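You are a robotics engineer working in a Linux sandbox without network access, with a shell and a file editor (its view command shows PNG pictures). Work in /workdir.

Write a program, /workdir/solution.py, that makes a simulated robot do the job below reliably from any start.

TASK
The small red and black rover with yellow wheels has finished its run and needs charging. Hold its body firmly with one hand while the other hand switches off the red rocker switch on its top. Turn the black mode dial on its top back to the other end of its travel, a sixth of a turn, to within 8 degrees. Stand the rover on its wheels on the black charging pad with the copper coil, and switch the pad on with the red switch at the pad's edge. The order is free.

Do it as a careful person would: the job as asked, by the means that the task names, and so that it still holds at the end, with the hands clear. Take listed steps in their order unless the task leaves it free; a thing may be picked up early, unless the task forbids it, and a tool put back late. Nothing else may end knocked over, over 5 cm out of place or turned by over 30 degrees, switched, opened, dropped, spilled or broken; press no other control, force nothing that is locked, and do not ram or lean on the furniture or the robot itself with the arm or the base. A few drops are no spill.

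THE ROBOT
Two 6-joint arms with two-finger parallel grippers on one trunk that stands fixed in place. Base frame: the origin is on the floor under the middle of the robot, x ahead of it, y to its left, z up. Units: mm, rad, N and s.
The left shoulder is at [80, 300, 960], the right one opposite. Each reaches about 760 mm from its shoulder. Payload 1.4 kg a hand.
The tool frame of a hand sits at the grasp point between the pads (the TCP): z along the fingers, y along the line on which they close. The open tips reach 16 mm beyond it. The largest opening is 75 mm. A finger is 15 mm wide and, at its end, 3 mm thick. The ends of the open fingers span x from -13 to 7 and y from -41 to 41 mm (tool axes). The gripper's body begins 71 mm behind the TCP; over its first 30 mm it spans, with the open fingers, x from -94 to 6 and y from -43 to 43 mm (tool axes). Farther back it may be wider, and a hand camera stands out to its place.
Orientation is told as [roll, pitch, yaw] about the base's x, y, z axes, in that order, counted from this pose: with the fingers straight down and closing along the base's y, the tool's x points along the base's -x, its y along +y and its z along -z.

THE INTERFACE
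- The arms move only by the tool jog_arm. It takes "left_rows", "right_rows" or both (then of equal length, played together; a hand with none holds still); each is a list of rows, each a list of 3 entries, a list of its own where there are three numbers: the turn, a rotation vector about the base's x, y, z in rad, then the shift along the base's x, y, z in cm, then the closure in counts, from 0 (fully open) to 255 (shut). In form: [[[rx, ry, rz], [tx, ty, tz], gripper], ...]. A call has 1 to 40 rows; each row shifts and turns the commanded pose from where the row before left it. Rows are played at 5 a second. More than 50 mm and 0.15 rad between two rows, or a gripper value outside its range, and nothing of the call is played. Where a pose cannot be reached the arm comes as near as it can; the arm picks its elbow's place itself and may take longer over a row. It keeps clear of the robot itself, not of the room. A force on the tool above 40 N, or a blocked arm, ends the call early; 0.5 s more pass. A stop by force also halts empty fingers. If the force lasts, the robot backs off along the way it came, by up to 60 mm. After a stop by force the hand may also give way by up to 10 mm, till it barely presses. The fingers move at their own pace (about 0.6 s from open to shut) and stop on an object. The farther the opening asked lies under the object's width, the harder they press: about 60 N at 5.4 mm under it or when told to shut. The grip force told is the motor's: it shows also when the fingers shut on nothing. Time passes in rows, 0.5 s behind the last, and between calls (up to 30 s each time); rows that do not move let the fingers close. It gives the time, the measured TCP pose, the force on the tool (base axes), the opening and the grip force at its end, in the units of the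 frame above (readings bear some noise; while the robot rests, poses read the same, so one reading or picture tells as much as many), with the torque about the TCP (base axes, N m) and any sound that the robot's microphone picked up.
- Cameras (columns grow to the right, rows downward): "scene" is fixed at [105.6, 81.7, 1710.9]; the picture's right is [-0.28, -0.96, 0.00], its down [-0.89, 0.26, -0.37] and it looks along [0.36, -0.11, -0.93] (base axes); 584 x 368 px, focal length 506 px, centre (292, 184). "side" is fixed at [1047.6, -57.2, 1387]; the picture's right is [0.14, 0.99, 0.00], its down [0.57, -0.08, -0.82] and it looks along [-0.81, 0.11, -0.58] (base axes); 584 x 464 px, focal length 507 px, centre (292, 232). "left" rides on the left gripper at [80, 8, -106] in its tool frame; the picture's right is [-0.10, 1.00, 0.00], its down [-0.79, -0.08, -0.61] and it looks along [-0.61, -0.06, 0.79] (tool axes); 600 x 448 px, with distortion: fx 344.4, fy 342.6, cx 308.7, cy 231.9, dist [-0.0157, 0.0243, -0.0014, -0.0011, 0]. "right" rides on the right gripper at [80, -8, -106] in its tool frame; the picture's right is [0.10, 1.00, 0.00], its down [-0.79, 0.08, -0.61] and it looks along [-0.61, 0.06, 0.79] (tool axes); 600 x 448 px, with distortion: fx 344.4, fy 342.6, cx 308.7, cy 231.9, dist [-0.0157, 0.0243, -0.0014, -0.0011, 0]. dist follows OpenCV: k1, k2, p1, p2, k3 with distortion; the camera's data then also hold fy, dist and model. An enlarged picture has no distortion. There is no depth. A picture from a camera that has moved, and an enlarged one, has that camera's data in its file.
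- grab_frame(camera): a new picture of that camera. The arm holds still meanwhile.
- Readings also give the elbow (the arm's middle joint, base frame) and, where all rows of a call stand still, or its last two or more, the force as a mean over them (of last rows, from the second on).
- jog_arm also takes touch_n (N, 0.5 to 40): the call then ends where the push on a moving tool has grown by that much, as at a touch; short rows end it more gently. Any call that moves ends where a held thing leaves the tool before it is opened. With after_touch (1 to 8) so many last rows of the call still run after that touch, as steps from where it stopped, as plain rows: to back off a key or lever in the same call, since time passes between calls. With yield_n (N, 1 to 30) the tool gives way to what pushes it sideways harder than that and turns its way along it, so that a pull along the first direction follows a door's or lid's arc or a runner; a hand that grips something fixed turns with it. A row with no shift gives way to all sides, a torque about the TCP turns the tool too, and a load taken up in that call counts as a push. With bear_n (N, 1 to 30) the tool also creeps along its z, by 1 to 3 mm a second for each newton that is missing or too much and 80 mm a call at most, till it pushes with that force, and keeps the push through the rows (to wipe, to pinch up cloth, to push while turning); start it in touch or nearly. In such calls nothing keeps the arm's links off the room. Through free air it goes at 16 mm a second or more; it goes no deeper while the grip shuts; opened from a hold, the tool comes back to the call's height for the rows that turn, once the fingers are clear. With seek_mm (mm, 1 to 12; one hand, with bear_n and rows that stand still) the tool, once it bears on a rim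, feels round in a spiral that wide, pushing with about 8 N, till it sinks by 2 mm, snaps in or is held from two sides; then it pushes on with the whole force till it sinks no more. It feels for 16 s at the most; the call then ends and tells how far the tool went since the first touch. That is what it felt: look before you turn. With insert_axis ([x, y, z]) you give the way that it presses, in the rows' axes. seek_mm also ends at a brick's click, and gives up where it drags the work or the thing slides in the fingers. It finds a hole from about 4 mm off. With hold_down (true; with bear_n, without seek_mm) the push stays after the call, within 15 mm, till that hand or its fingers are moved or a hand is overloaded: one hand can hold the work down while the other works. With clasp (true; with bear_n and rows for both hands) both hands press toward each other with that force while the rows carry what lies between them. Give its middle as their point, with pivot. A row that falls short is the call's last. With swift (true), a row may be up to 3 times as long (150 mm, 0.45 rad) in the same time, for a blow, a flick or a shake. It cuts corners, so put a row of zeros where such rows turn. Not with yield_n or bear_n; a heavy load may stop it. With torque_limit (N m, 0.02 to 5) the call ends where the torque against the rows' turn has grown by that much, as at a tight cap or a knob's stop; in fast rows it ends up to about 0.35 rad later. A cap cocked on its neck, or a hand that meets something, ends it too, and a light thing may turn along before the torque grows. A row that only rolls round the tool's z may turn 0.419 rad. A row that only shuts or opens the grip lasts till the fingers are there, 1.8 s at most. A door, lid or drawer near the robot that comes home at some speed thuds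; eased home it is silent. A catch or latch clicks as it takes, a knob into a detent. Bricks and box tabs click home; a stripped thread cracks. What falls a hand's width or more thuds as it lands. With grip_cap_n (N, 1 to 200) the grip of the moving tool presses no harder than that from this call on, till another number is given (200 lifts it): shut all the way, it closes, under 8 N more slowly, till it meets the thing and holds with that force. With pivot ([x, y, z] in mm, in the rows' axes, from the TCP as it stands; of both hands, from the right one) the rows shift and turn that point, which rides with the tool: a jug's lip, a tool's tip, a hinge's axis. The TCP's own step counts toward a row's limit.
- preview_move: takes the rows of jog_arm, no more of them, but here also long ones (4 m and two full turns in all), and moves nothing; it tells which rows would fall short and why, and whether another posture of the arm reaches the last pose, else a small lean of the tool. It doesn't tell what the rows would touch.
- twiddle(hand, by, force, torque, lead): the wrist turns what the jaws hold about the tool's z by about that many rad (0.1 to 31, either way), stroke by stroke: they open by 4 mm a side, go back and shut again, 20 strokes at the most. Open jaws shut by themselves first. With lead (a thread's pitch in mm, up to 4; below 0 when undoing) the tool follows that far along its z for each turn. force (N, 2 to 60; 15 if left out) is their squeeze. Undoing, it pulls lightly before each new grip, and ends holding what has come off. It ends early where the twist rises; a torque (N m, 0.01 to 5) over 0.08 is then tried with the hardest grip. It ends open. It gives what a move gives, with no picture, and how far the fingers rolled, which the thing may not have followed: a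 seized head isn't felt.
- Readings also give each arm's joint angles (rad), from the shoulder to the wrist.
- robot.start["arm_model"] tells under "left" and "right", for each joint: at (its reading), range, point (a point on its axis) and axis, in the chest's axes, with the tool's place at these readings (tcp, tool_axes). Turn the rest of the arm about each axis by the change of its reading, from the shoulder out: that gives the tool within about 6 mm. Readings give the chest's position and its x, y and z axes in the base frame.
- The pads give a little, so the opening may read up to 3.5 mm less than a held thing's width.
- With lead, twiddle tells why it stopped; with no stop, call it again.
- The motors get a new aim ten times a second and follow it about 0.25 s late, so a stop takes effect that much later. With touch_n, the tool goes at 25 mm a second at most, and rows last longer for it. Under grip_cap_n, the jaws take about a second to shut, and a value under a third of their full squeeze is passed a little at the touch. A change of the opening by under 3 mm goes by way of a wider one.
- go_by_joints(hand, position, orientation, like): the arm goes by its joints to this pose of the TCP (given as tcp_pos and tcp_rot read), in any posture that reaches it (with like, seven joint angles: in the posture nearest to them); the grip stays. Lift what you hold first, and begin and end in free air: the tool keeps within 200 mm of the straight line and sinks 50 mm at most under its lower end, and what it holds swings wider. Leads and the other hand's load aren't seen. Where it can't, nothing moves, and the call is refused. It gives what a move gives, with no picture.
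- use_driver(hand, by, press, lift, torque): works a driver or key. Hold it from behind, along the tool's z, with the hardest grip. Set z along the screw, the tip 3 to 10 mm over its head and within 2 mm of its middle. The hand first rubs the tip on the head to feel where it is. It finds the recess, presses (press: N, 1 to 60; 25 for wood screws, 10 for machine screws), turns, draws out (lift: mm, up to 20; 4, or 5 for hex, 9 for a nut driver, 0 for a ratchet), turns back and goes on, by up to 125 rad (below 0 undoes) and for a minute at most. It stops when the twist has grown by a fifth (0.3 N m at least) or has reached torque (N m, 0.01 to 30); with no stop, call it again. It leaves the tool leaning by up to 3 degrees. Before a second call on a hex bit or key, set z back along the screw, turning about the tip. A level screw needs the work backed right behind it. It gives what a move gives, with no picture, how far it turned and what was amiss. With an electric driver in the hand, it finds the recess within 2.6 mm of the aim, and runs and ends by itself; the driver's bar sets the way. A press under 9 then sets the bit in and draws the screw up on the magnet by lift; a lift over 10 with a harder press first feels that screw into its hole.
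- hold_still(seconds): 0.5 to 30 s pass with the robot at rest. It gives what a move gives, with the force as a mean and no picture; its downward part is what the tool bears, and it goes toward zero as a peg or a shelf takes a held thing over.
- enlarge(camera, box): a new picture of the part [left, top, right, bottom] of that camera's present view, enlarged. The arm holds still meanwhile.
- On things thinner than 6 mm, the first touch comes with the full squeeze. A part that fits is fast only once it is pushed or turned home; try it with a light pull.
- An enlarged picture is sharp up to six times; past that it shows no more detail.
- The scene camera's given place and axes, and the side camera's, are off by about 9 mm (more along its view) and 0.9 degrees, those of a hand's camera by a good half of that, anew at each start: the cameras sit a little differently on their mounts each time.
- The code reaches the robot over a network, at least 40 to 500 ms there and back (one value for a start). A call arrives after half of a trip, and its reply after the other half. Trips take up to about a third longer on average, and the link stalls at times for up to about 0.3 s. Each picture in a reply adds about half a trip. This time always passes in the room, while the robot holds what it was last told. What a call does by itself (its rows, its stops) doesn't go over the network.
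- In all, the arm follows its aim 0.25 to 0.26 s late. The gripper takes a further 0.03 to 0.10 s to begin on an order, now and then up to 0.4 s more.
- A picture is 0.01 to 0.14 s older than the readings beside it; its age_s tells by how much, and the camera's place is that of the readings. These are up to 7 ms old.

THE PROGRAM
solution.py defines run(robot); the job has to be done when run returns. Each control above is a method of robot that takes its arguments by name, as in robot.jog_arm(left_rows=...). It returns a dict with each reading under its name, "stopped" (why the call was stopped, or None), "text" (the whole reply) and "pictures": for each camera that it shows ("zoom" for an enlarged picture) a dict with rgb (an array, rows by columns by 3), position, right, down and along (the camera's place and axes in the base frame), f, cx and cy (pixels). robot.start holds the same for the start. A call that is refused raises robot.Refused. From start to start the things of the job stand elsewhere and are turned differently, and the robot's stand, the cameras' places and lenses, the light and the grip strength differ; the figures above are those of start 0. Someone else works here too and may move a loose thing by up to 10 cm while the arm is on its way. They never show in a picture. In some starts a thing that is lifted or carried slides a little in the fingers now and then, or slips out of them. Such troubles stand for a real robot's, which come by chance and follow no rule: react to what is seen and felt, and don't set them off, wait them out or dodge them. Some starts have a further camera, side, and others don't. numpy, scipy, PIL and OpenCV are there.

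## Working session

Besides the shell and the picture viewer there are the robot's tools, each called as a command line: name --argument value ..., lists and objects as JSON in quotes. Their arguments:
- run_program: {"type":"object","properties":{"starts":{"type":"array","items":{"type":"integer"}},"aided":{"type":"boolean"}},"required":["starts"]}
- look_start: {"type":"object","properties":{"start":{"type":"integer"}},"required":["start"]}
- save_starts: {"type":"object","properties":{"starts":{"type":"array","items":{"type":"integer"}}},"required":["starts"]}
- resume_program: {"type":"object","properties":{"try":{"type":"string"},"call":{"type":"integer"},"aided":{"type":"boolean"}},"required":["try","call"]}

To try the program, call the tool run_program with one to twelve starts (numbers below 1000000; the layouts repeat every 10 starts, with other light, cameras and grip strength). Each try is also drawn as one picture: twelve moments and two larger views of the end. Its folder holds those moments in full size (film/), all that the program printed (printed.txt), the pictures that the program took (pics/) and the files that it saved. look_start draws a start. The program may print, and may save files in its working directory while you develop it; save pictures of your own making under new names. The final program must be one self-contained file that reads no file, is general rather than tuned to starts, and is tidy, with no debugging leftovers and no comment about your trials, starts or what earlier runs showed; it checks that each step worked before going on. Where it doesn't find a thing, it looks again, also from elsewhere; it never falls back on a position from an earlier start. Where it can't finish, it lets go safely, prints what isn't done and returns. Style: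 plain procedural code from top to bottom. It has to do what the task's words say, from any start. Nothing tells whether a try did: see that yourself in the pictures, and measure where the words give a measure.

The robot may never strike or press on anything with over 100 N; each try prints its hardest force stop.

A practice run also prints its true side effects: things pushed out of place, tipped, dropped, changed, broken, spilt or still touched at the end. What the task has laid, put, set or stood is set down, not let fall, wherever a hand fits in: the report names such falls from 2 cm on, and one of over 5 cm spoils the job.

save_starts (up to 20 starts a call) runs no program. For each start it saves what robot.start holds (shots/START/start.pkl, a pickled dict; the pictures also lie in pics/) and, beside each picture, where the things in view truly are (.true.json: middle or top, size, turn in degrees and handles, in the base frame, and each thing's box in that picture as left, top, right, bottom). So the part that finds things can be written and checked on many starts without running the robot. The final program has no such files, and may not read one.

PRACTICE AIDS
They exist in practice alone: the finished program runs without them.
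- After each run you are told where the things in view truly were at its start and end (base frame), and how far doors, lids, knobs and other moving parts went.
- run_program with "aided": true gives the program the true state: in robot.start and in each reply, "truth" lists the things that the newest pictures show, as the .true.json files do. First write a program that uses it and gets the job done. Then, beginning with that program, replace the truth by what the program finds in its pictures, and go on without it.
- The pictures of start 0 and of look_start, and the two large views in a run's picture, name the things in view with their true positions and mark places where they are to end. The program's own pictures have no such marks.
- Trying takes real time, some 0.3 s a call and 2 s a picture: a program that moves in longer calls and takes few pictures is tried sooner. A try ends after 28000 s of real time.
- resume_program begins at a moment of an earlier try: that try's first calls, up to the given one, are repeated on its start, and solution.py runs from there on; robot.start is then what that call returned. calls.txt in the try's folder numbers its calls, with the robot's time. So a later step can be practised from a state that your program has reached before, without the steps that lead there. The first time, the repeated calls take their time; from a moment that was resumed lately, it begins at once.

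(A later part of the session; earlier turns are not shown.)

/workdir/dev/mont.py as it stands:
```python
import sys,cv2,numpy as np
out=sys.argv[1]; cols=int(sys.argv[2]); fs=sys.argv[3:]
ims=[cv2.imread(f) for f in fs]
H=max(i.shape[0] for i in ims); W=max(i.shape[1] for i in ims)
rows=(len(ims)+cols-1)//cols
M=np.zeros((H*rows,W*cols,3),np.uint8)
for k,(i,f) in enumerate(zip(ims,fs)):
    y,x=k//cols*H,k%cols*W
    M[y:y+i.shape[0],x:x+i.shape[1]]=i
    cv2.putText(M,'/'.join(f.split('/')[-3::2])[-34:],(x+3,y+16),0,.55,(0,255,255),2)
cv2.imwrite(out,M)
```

```bash
cd /workdir/runs/015_start3; cut -c1-150 log.txt | sed -n 7,200p; python3 ../../dev/mont.py /workdir/dev/m.png 3 dbg_0[4-9].jpg dbg_1[0-5].jpg
```

```text
  shot 2 scene 0.94 [ 544.4 -197.7  795.4] [ 0.2 -0.7 -0.5]
  shot 3 scene 0.83 [603.5  52.2 799.2] [-0.3 -0.2  1.3]
survey pad [ 544.4 -197.7  795.4] [ 0.   0.  -0.5] rover [ 57.  250.4   2.5] [-0.4  0.4  1.8] [array([-21.3, 491.4])]
  travel left (0, 0.1) 9 29 [0.43, 0.83, 0.77, 1.2, 1.57, 0.0]
    l [516.3  90.1 951.4] lag [ 0.5 -1.3 -4.4] F [ 4.6 -2.5  1.6] w 75.0 0.2 
  shot 4 look 0.76 0.76 0.76 0.76 0.75 [593.4  57.7 776.2] [ 4.7 -1.1 -0.9]
  off [-10.1   5.5 -19.1] [ 4.7 -1.1 -2.2]
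  plan right -1 [ 84.4 -35.  -38.8] [  0. -15.   0.] 15/15 score 21 effort 2.2
  travel left (0, 0.1) 2 28 [-0.82, 0.5, 1.28, 1.36, 1.57, -0.04]
    l [296.1 560.8 955.1] lag [ 0.8 -0.9 -0.3] F [-4.4 -5.2 -2.8] w 75.0 0.1 
  travel right (0, 0.1) 8 31 [0.58, 0.99, 0.52, 1.19, 1.57, 0.0]
    r [517.2  -4.9 948. ] lag [ -0.9   2.6 -10.1] F [6.7 3.2 2.5] w 74.8 0.0 
  shot 5 look 0.79 0.79 0.78 0.78 0.79 [597.1  65.5 794.3] [ 1.6 -2.8  1. ]
  off [-6.4 13.3 -1. ] [ 1.7 -2.7 -0.3]
  plan right -1 [ 81.7 -35.  -38.6] [  0. -20.   0.] 15/15 score 16 effort 2.6
  travel right (0, 0) 0 7 [0.66, 1.06, 0.6, 1.15, 1.78, 0.61]
    r [496.5  24.1 886.4] lag [-0.   1.7 -4.7] F [-4.7 -4.5 -0.3] w 74.8 0.0 
    settle [1.2 1.7 3.3] [ 0.3 -0.4 -0.3] [0. 0. 0. 0. 0. 0.]
  shot 6 again 0.68 [592.6  63.5 790.3] [ 2.3 -2.4  0.9]
  off [-4.4 -2.  -4.1] [ 0.6  0.4 -0.1]
    r [498.7  25.  851.4] lag [0.1 0.1 7.7] F [11.  10.4  0.1] w 74.8 0.0 
    settle [-0.8 -0.6  2.2] [ 0.  -0.1 -0.1] [0. 0. 0. 0. 0. 0.]
    r [497.4  23.9 851.4] lag [0.6 0.5 9.9] F [7.9 7.1 0.4] w 74.8 0.1 
    settle [0.5 0.5 2.2] [ 0.1 -0.1 -0. ] [  0. -10.  10.  -2.   0.   1.]
    r [495.8  23.2 851.4] lag [ 2.5  1.8 13. ] F [-6.4 -5.1 -3.4] w 74.8 0.2 
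    settle [2.1 1.2 2.2] [ 0.3 -0.5  0. ] [  0. -11.  10.  -2.   0.   2.]
    r [498.   24.9 855.4] lag [ 3.   1.2 11.4] F [-5.9 -4.5 -2.3] w 74.8 0.2 
    settle [-0.1 -0.5 -1.8] [-0.2  0.   0.1] [  0. -12.   6.  -2.   0.   2.]
    r [498.7  25.1 853.4] lag [ 1.5 -0.7  7.4] F [-4.  -1.8 -1.6] w 74.8 0.0 
    settle [-0.8 -0.7  0.2] [-0.3  0.4  0.1] [  0. -12.   6.  -4.   0.   2.]
    r [509.8  26.  829.8] lag [ 1.9 -0.3 -6.2] F [-7.4 -5.   0.4] w 74.8 0.1 
    settle [ 0.2 -0.2 -5.8] [-0.5  0.6  0.2] [  0. -12.   6.  -4.   0.   2.]
    r [511.1  26.5 824. ] lag [ 0.6 -1.1 -6.2] F [ 1.5  2.2 -0.1] w 74.8 0.2 
    settle [-1.1 -0.7  0. ] [0.  0.3 0. ] [ -0.  15. -26.   7.   0.  -2.]
  shot 7 round wheel [0. 0. 0.] [0. 0. 0.]
    r [509.9  24.5 823.5] lag [ 2.9  1.7 -5.8] F [-8.6 -5.3  0.1] w 63.3 57.5 
    r [527.3  35.5 850.2] lag [-10.4  -7.7 -14.3] F [-7.1 -4.4  0.3] w 63.3 57.5 
    settle [-15.2  -9.7 -17.4] [-2.3  4.3  0.1] [ -0.  15. -26.   7.   0.  -2.]
    r [512.4  23.5 826.5] lag [-12.1  -6.3  -7.1] F [-7.8 -5.6 -2.2] w 63.3 57.7 
    settle [-0.3  2.3  6.3] [ 0.8  0.  -0.4] [ -2.  22.   5.  49. -12.  -2.]
    r [510.8  22.8 827.6] lag [-10.9  -3.   -1.9] F [-6.  -4.1 -2. ] w 63.3 57.9 
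    settle [1.3 3.  5.2] [ 0.9 -0.3 -0.3] [ -2.  24. -13.  69. -21.   1.]
    r [510.1  23.6 829.5] lag [-9.  -0.7  1.3] F [-6.3 -5.  -3.3] w 63.3 58.2 
    settle [2.  2.2 3.3] [ 0.4 -0.7 -0.1] [ -2.  30. -46.  82. -28.   9.]
    r [506.3  23.6 832.2] lag [-3.   2.   1.8] F [ 5.6  3.6 -0.9] w 63.3 57.6 
    settle [5.8 2.2 0.6] [ 0.7 -1.6  0.1] [ -2.  30. -57.  82. -28.  11.]
  shot 8 lifted [0. 0. 0.] [0. 0. 0.]
    r [464.3 -10.9 834.1] lag [-0.3 -7.3 10.1] F [ 9.3  7.7 -0.9] w 63.3 57.9 
    settle [ 0.5 -8.8 -1.3] [-1.  -2.   0.2] [ -2.  30. -57.  82. -28.  11.]
    r [469.  -15.2 836.6] lag [ -4.4 -11.9   6.2] F [ 6.9  7.5 -1.6] w 63.3 58.0 
    settle [-4.2 -4.5 -3.8] [-1.2  1.4 -0.1] [-6. -9. 23. 20.  4.  3.]
    r [466.5 -17.8 836.1] lag [ -7.6 -14.8  -3.6] F [-5.3 -2.4 -0.9] w 63.3 57.3 
    settle [-1.7 -1.9 -3.3] [-0.6  0.7 -0.1] [-7. -9. 23. 43.  7.  2.]
    r [466.5 -18.3 836. ] lag [ -9.6 -16.3  -6.6] F [-0.8 -0.5 -0.2] w 63.3 58.3 
    settle [-1.7 -1.4 -3.2] [-0.4  0.7 -0.1] [-8. -1. 18. 56.  9.  2.]
  shot 9 led [0. 0. 0.] [0. 0. 0.]
    r [456.2 -83.8 838.1] lag [-12.8 -17.   -0.1] F [ 7.8  6.2 -1.7] w 63.3 58.0 
    settle [-3.4 -6.  -4.4] [-1.4  1.3 -0.8] [-8. -1. 18. 56.  9.  2.]
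    r [454.7 -92.9 836.4] lag [-15.7 -14.2  -7.4] F [-2.7 -0.7 -0.4] w 63.3 57.3 
    settle [-1.9  3.1 -2.7] [ 0.4  0.7 -0. ] [-11.  -1.  18.  75.  11.   2.]
    r [454.6 -92.8 836. ] lag [-18.2 -10.2  -9.6] F [-3.7 -2.6  0.4] w 63.3 57.8 
    settle [-1.8  3.  -2.3] [0.4 0.6 0. ] [-11.   9.  14.  80.  11.  10.]
    r [454.  -91.5 835.6] lag [-19.6  -8.6 -11.3] F [-2.  -2.   1.1] w 63.3 57.5 
    settle [-1.2  1.7 -1.9] [ 0.5 -0.1  0.4] [-7. 17.  9. 85.  2. 17.]
  shot 10 led [0. 0. 0.] [0. 0. 0.]
    r [ 453.4 -168.5  834.2] lag [-18.6  -8.3  -1.1] F [10.5  3.4 -2.9] w 63.3 58.0 
    settle [-0.8  0.5  0.7] [0.2 0.  0.7] [-7. 17.  9. 85.  2. 17.]
  shot 11 led [0. 0. 0.] [0. 0. 0.]
    r [ 453.3 -226.1  835.2] lag [-19.9  -6.5  -1.4] F [ 6.6  2.3 -1.5] w 63.3 57.5 
    settle [-0.8 -0.6  0.6] [-0.4 -0.4  0.5] [-7. 17.  9. 85.  2. 17.]
  shot 12 led [0. 0. 0.] [0. 0. 0.]
    r [ 449.7 -227.   825.1] lag [-23.8  -6.7  -6.3] F [ 6.5  1.1 -1.6] w 63.3 57.3 
    settle [0.7 0.2 1.9] [-0.4 -1.1  0.7] [-7. 17.  9. 85.  2. 17.]
    r [ 448.4 -226.3  824.9] lag [-21.8  -7.3  -4.5] F [ 5.4  0.7 -1.6] w 63.3 57.4 
    settle [ 2.  -0.5  2.1] [-0.4 -0.5  0.4] [-4.  4. 24. 66.  8.  5.]
    r [ 448.1 -226.8  825.1] lag [-18.1  -7.1  -1.8] F [ 5.9  1.2 -2.8] w 63.3 57.8 
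    settle [2.3 0.  1.9] [-0.3 -0.5  0.6] [-2.  1. 24. 66. 14. -4.]
    r [ 447.5 -228.5  825.3] lag [-15.2  -5.4  -0.2] F [ 9.1  2.1 -3.4] w 63.3 57.5 
    settle [2.9 1.7 1.7] [ 0.6 -0.6 -0.2] [ -1.  -1.  21.  65.  17. -15.]
    r [ 447.3 -228.3  825.1] lag [-12.3  -3.1   1.6] F [ 2.5 -0.1 -3.9] w 63.3 57.7 
    settle [3.1 1.5 1.9] [ 0.5 -0.6 -0.1] [ -1.  -2.  18.  58.  17. -15.]
    r [ 433.5 -232.1  822.4] lag [-1.6 -0.8  2.6] F [ 4.4  0.4 -0.6] w 75.0 0.1 
    r [ 401.  -239.6  878.3] lag [1.9 1.2 6.8] F [ 0.4 -0.2 -2.9] w 75.0 0.1 
  travel right (0.2, 0.1) 4 27 [-0.82, 0.5, 1.28, 1.36, 1.57, -0.04]
    r [ 285.6 -549.   960.6] lag [-0.7 -0.6 -3.3] F [-5.2  6.2 -1.9] w 75.0 0.1 
  shot 13 scene 0.60 [ 544.5 -197.8  794.7] [ 0.2 -0.7 -0.4]
  shot 14 scene 0.54 [ 537.4 -189.4  799.1] [ 0.3 -1.1  3. ]
survey pad [ 544.5 -197.8  794.7] [ 0.   0.  -0.4] rover [-7.2  8.3  4.4] [ 0.2 -0.4  3.4] [array([-21.3, 491.3])]
  travel right (0, 0) 10 23 [0.23, 0.58, 1.11, 1.27, 1.57, 0.0]
    r [ 446.2 -213.8  963.5] lag [ 1.4  2.1 -4.1] F [-3.3 -0.3 -1. ] w 75.0 0.0 
  shot 15 look 0.64 0.64 0.64 0.64 0.64 [ 533.  -187.8  786.3] [-0.3 -2.5  2.3]
  off [-4.4  1.6 -8.4] [-0.2 -2.5 -0.7]
  plan right 1 [-70.5 -35.  -38.6] [  0. -20.   0.] 1/1 score 36 effort 1.7
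  travel right (0, 0) 0 9 [0.16, 0.92, 0.86, 0.97, 1.62, 0.11]
    r [ 569.4 -225.7  882.9] lag [ 1.3 -3.3 -4.4] F [-2.4  0.6  0.1] w 75.0 0.1 
    settle [17.2  5.6  7.1] [ 1.8 -3.7 -0.4] [ -1.  -2.  18.  58.  17. -15.]
    r [ 586.8 -222.3  890.3] lag [ 1.2 -1.2 -4.8] F [-10.   -2.2  -2.9] w 75.0 0.1 
    settle [-0.2  2.2 -0.3] [ 0.5 -0.3  0.2] [ -2.   7. -15.  14.  12.  -2.]
  shot 16 again 0.53 [ 530.8 -188.4  783.6] [ 0.3 -2.3  2.3]
  off [-2.2 -0.6 -2.6] [0.6 0.2 0.1]
    r [ 587.6 -223.4  851.3] lag [ 0.  -1.9 -4.5] F [8.2 2.4 0.3] w 75.0 0.0 
    settle [1.3 2.  3.1] [ 0.7 -0.5  0.4] [ -2.   7. -15.  14.  12.  -2.]
    r [ 587.4 -221.5  852.3] lag [ 3.5 -1.6  7.2] F [-3.1  0.8 -2.7] w 75.0 0.1 
    settle [1.5 0.1 2.1] [ 0.1 -0.6 -0.1] [ -2.   7. -12.   7.   0.  -2.]
    r [ 588.7 -221.8  852.9] lag [ 3.8 -1.   8.8] F [-4.   0.4 -3.2] w 75.0 0.1 
    settle [0.2 0.4 1.5] [-0.1 -0.4 -0.1] [-2.  1. -8. -2.  0. -2.]
    r [ 591.1 -221.6  856.2] lag [ 1.6 -0.7  7.1] F [14.6  3.1 -0.1] w 75.0 0.0 
    settle [-2.2  0.2 -1.8] [-0.1  0.5  0.1] [ -2.  -7.   3. -10.   0.  -2.]
    r [ 588.1 -221.1  858.4] lag [ 1.3 -0.6  1.2] F [7.1 1.4 0.4] w 75.0 0.0 
    settle [ 0.8 -0.3 -4. ] [ 0.   0.2 -0.2] [ -2.  -7.   6. -10.   0.  -2.]
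    r [ 601.4 -220.5  826.7] lag [ 2.4 -1.8 -4.4] F [-14.9  -2.7  -0.6] w 75.0 0.1 
    settle [-0.3 -0.2 -1.9] [-0.   0.5  0.2] [ -2.  -7.   6. -10.   0.  -2.]
  shot 17 round wheel [0. 0. 0.] [0. 0. 0.]
    r [ 602.8 -220.8  827.2] lag [ 1.3 -1.3 -3. ] F [-6.5 -0.7  0. ] w 63.1 57.3 
    r [ 600.7 -219.6  837.1] lag [ 7.4 -0.9 14.3] F [13.9  3.2 -1.9] w 62.9 57.6 
    settle [-2.1 -1.2 -4.3] [-0.4  0.6  0.1] [ -2.  -7.   6. -10.   0.  -2.]
    r [ 600.2 -219.3  836. ] lag [ 4.3 -2.9  4.2] F [-4.2 -0.5  0. ] w 62.9 57.5 
    settle [-1.6 -1.5 -3.2] [-0.3  0.6 -0. ] [ -2.  -7.  12. -10.   4.  -2.]
    r [ 600.1 -220.9  835.3] lag [ 3.  -3.4  1.1] F [-6.  -0.3 -1.2] w 63.1 57.7 
    settle [-1.5  0.1 -2.5] [-0.3  0.7  0.1] [ -2.  -7.  12. -10.   7.  -4.]
  shot 18 lifted [0. 0. 0.] [0. 0. 0.]
    r [ 602.3 -223.2  832.1] lag [ 9.5 -8.3  9.1] F [-10.7   0.6  -3.4] w 63.1 57.5 
    settle [ 3.6 -5.4  3.7] [-0.9 -0.6  0.2] [ -2.  -7.  12. -10.   7.  -4.]
    r [ 606.  -228.4  833.9] lag [ 9.4 -8.7 11.3] F [-11.9   0.6  -4.2] w 63.1 56.5 
    settle [-0.1 -0.2  1.9] [-0.2 -0.2 -0.6] [ -8.  -5.  -6.  -4.   7. -20.]
  shot 19 led [0. 0. 0.] [0. 0. 0.]
    r [ 609.  -229.3  827.8] lag [ 2.  -8.2 -1.2] F [ 2.7  1.6 -1.3] w 63.1 57.4 
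    settle [-0.6  0.8  0. ] [ 0.   0.1 -0.5] [ -8.  -5.  -6.  -4.   7. -20.]
    r [ 612.7 -234.3  832.7] lag [-1.1 -4.  -6.2] F [-8.1 -0.2 -0.7] w 75.2 0.1 
    r [ 598.4 -240.5  896.3] lag [ 2.8 -2.1 10.7] F [-2.  -0.7 -2.7] w 75.2 0.0 
  travel right (0.1, 0) 4 22 [-0.82, 0.5, 1.28, 1.36, 1.57, -0.04]
    r [ 296.4 -562.2  962.5] lag [-0.3 -1.4  3.5] F [ 3.9 -3.9  2.1] w 75.2 0.1 
  shot 20 scene 0.61 [ 544.5 -197.8  794.9] [ 0.1 -0.7 -0.4]
  shot 21 scene 0.54 [ 542.  -199.8  799.9] [ 0.3 -0.9  4. ]
survey pad [ 544.5 -197.8  794.9] [ 0.   0.  -0.4] rover [-2.5 -2.   5.1] [ 0.3 -0.2  4.5] [array([-21.1, 491.5])]
```

View /workdir/dev/m.png

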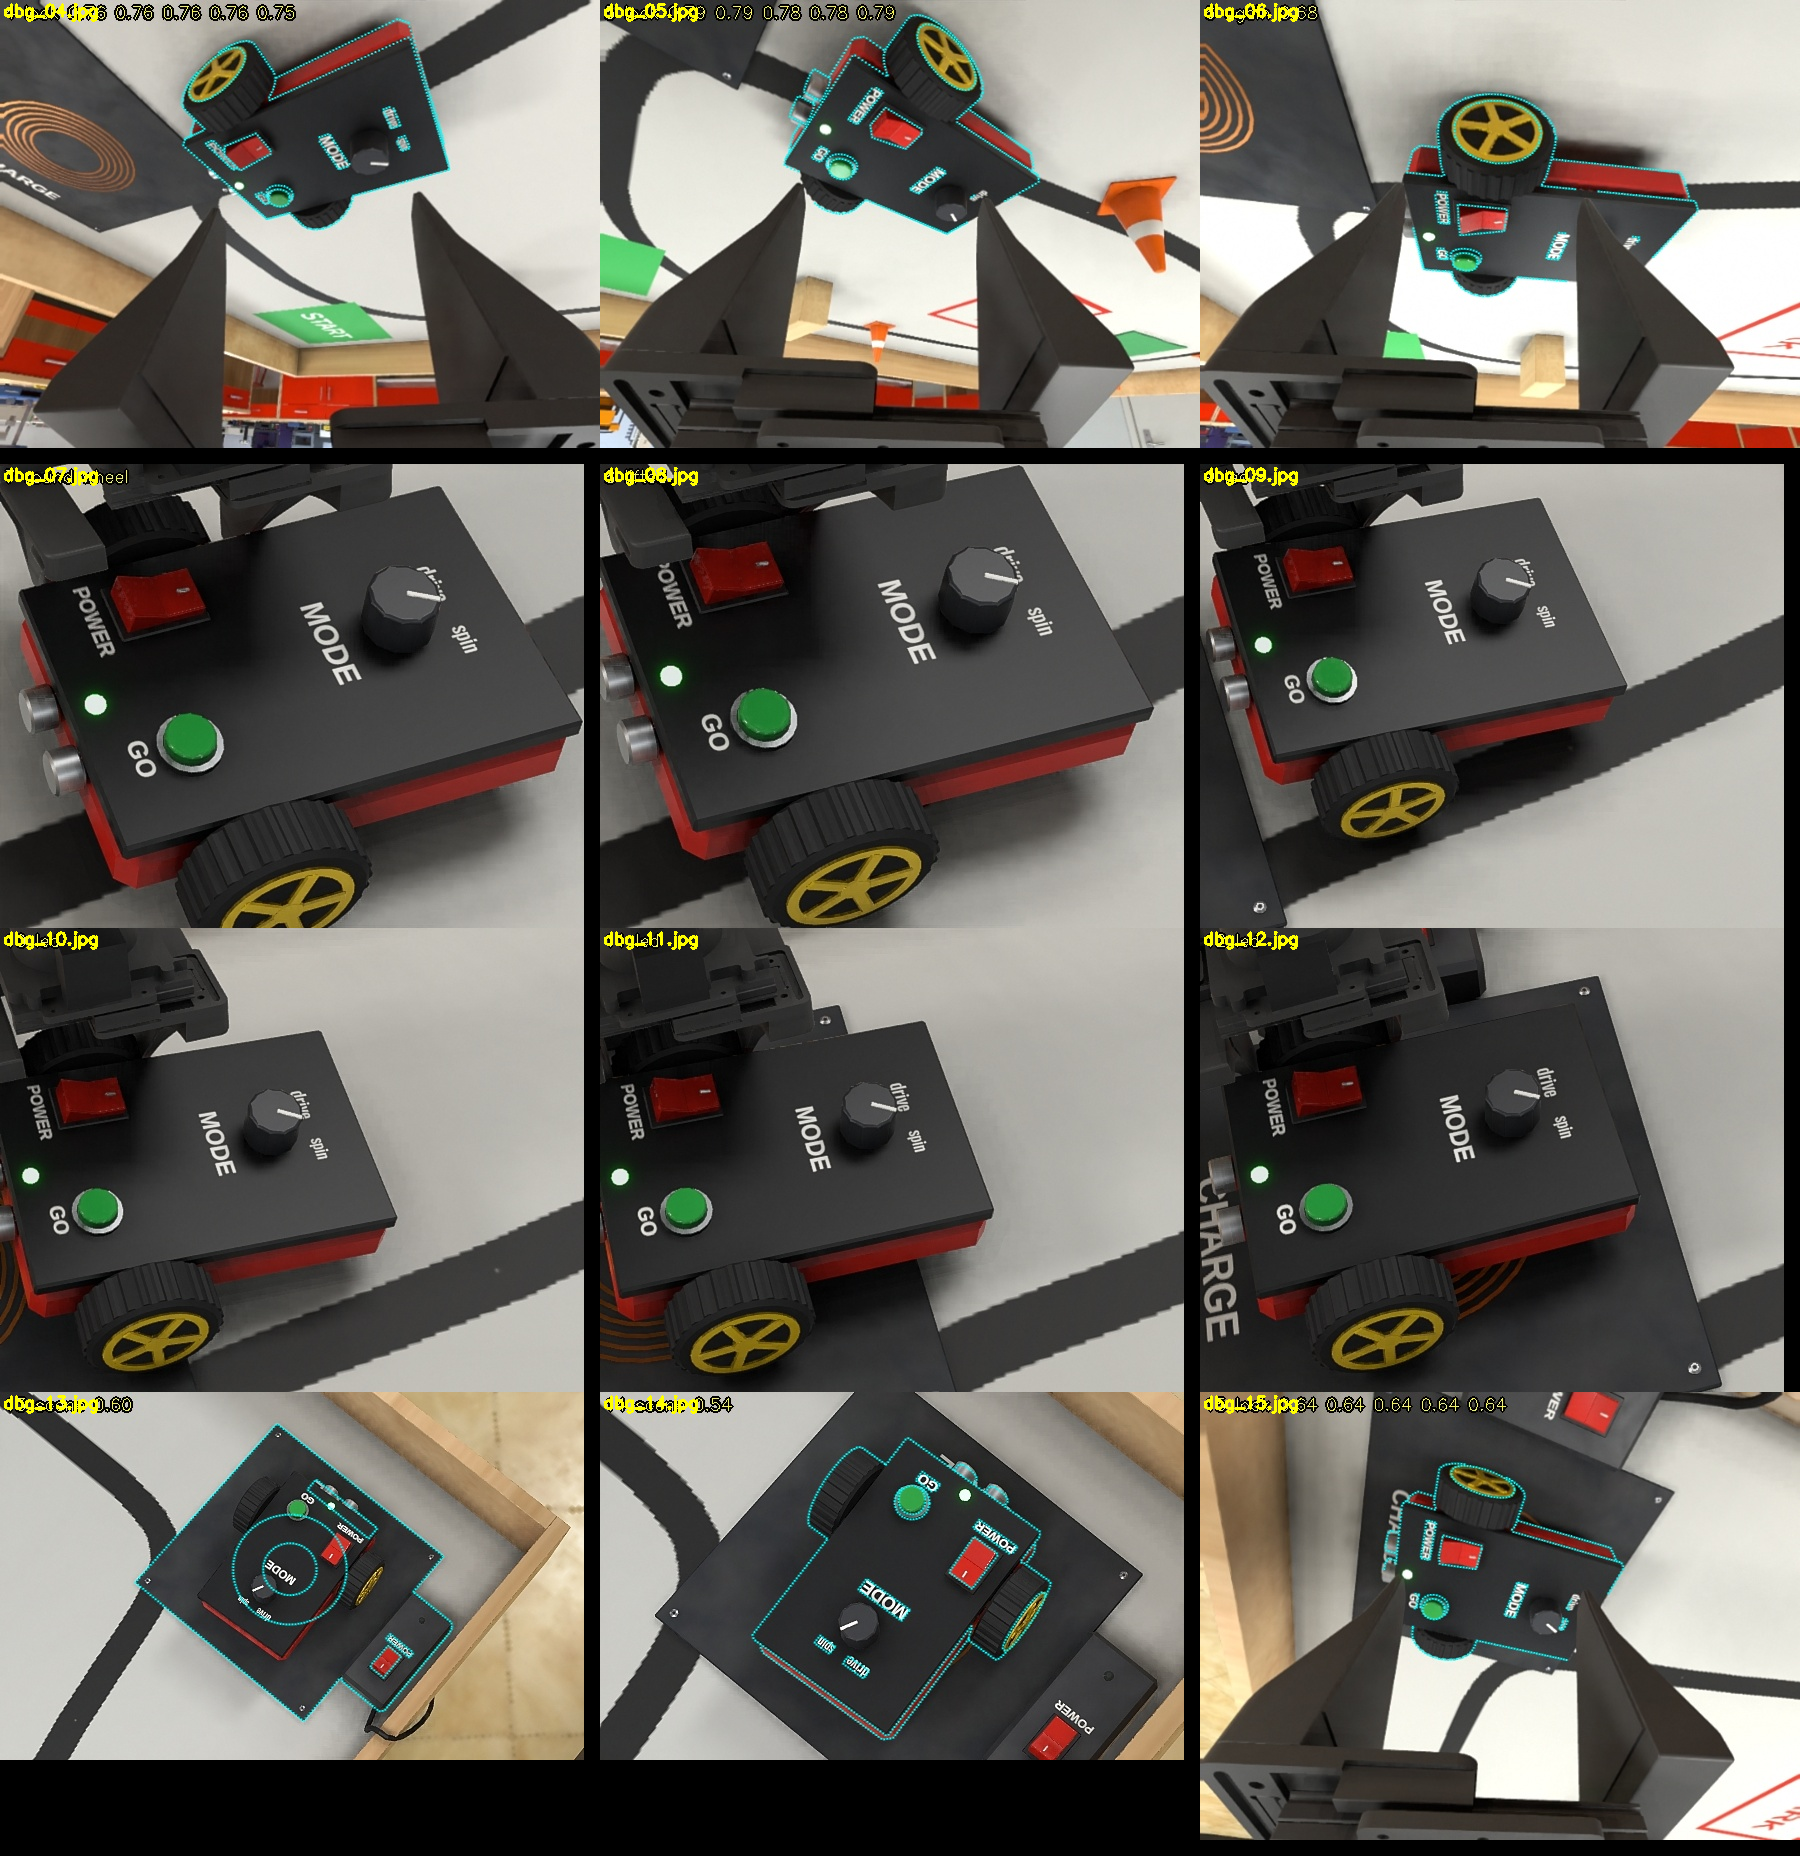

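```bash
cd /workdir/runs/015_start3; python3 - <<'EOF'
import numpy as np
np.set_printoptions(precision=2,suppress=True,linewidth=170)
T=np.loadtxt('tau.txt')
for i in list(range(13,24))+list(range(31,39))+list(range(47,58)): print(i,(T[i,:6]*1000).round(),T[i,6:], (T[i,:6]*[80,80,80,10,10,10]+T[i,6:]))
EOF
sed -n 25,34p calls.txt | cut -c1-330
```

```text
13 [ -3.  28. -31.  11.  -5.  -6.] [ 0.08  1.01  2.2   2.17  0.03 -0.17] [-0.19  3.25 -0.3   2.29 -0.02 -0.23]
14 [ -5.  26. -28.  14. -10.  -7.] [ 0.44 -0.23 -0.55 -0.54 -0.09  0.12] [ 0.07  1.82 -2.76 -0.4  -0.19  0.05]
15 [ -2.  15.  -6. -17.  -6.  -5.] [ 0.33  1.08  2.25  2.18 -0.09 -0.11] [ 0.16  2.32  1.77  2.01 -0.15 -0.16]
16 [ -5.  21.   2.  41. -18.  -6.] [ 0.27  0.4   1.18  1.62  0.11 -0.14] [-0.15  2.09  1.36  2.04 -0.07 -0.2 ]
17 [ -5.  23. -26.  66. -26.   5.] [ 0.11  2.31  2.56  2.26  0.11 -0.37] [-0.27  4.19  0.52  2.91 -0.15 -0.33]
18 [ -4.  30. -58.  80. -34.  14.] [ 0.21  1.93  2.04  1.73  0.16 -0.34] [-0.1   4.34 -2.61  2.52 -0.18 -0.2 ]
19 [ -2.  30. -69.  77. -32.  16.] [-0.04  2.74  2.57  1.98  0.17 -0.42] [-0.2   5.11 -2.95  2.75 -0.14 -0.26]
20 [ -1.   1. -10.  14. -21.  11.] [-0.17 -0.62 -1.35 -1.83  0.45  0.05] [-0.26 -0.5  -2.18 -1.69  0.24  0.16]
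21 [ -8. -34.  21.  10.  10.  -0.] [ 0.49 -1.24 -3.5  -3.04 -0.17  0.3 ] [-0.19 -3.99 -1.82 -2.95 -0.07  0.29]
22 [-10. -24.  13.  39.  14.  -2.] [ 1.17 -0.65 -2.77 -2.51 -0.37  0.28] [ 0.37 -2.57 -1.74 -2.13 -0.23  0.26]
23 [-11.   0.   6.  52.  15.  -1.] [ 0.73  0.9   1.77  1.18 -0.18 -0.29] [-0.13  0.94  2.26  1.7  -0.03 -0.3 ]
31 [-1. -9. 29. 62. 14.  1.] [ 0.01 -0.68 -2.43 -1.89 -0.08  0.01] [-0.04 -1.41 -0.1  -1.27  0.06  0.02]
32 [  1. -12.  25.  62.  20.  -8.] [-0.14  0.05 -1.43 -1.04 -0.05  0.07] [-0.09 -0.94  0.59 -0.42  0.15 -0.01]
33 [  2. -14.  16.  61.  23. -19.] [-0.01  0.3  -1.45 -1.23 -0.12  0.13] [ 0.15 -0.8  -0.14 -0.62  0.11 -0.06]
34 [  2. -15.  13.  54.  16. -12.] [ 0.05 -0.09 -2.7  -2.18 -0.12  0.21] [ 0.17 -1.29 -1.68 -1.63  0.05  0.08]
35 [  0. -16.   9.  47.   4.  -7.] [-0.21  0.96 -0.06 -0.57  0.11 -0.03] [-0.18 -0.36  0.67 -0.09  0.15 -0.1 ]
36 [  0. -10.   3.   8.   2.  -6.] [-0.14 -0.49 -1.61 -1.14  0.    0.02] [-0.12 -1.29 -1.37 -1.07  0.03 -0.04]
37 [  4. -14.  -9.   8.   4.  -1.] [-0.09  0.85  0.55 -0.1   0.02 -0.  ] [ 0.24 -0.29 -0.15 -0.02  0.06 -0.01]
38 [-4.  6.  6. -6. -3. -4.] [ 0.06  0.61  2.24  1.8  -0.08  0.08] [-0.24  1.09  2.69  1.74 -0.12  0.03]
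47 [ -4.  18. -16.  -1.   0.  -2.] [-0.19  2.32  4.28  3.63  0.05 -0.18] [-0.47  3.73  3.    3.63  0.06 -0.2 ]
48 [ -2.   4.   6. -13.   4.   4.] [ 0.15  0.78  1.68  1.47 -0.04 -0.04] [0.01 1.09 2.13 1.33 0.   0.  ]
49 [ -0. -29.   9. -28.  10.  -2.] [ 0.54 -0.51 -3.14 -2.99 -0.1   0.14] [ 0.52 -2.83 -2.39 -3.27  0.    0.12]
50 [ -2. -10.   7. -20.  14.  -8.] [ 0.08  0.68  1.35  1.15 -0.09  0.  ] [-0.05 -0.08  1.92  0.95  0.05 -0.08]
51 [ -1.   2.  -4.  -6.  16. -10.] [ 0.24  1.33  2.02  1.44 -0.09  0.07] [ 0.14  1.45  1.66  1.38  0.08 -0.03]
52 [-11.  -5. -18. -12.  13. -24.] [ 1.02  2.91  3.75  2.47 -0.32  0.18] [ 0.11  2.54  2.27  2.35 -0.19 -0.06]
53 [-10. -10. -15. -13.  23. -14.] [ 1.1   3.42  4.24  2.74 -0.36  0.15] [ 0.32  2.58  3.04  2.62 -0.13  0.01]
54 [-10.   8. -11.   3.  17.  -6.] [ 0.63  0.12 -0.55 -0.82 -0.15  0.11] [-0.13  0.79 -1.44 -0.79  0.02  0.05]
55 [ -4.   5.  13. -10.   8.  -6.] [ 0.38  1.35  2.2   1.9  -0.15  0.07] [ 0.05  1.76  3.24  1.8  -0.07  0.01]
56 [ -2. -15.  -9.   1.   5.  -6.] [-0.31  1.49  1.22  0.59  0.07  0.03] [-0.49  0.26  0.5   0.6   0.12 -0.02]
57 [ -4.   1. -16.  11.  -3.  -4.] [ 0.07 -0.69 -1.72 -1.24 -0.05  0.03] [-0.26 -0.63 -2.97 -1.13 -0.08 -0.02]
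25 50.6 s jog_arm
26 52.4 s jog_arm
27 53.9 s jog_arm
28 54.9 s jog_arm
29 55.8 s jog_arm
30 57.0 s jog_arm
31 57.3 s enlarge
32 60.4 s jog_arm
33 61.5 s jog_arm
34 62.9 s jog_arm
```

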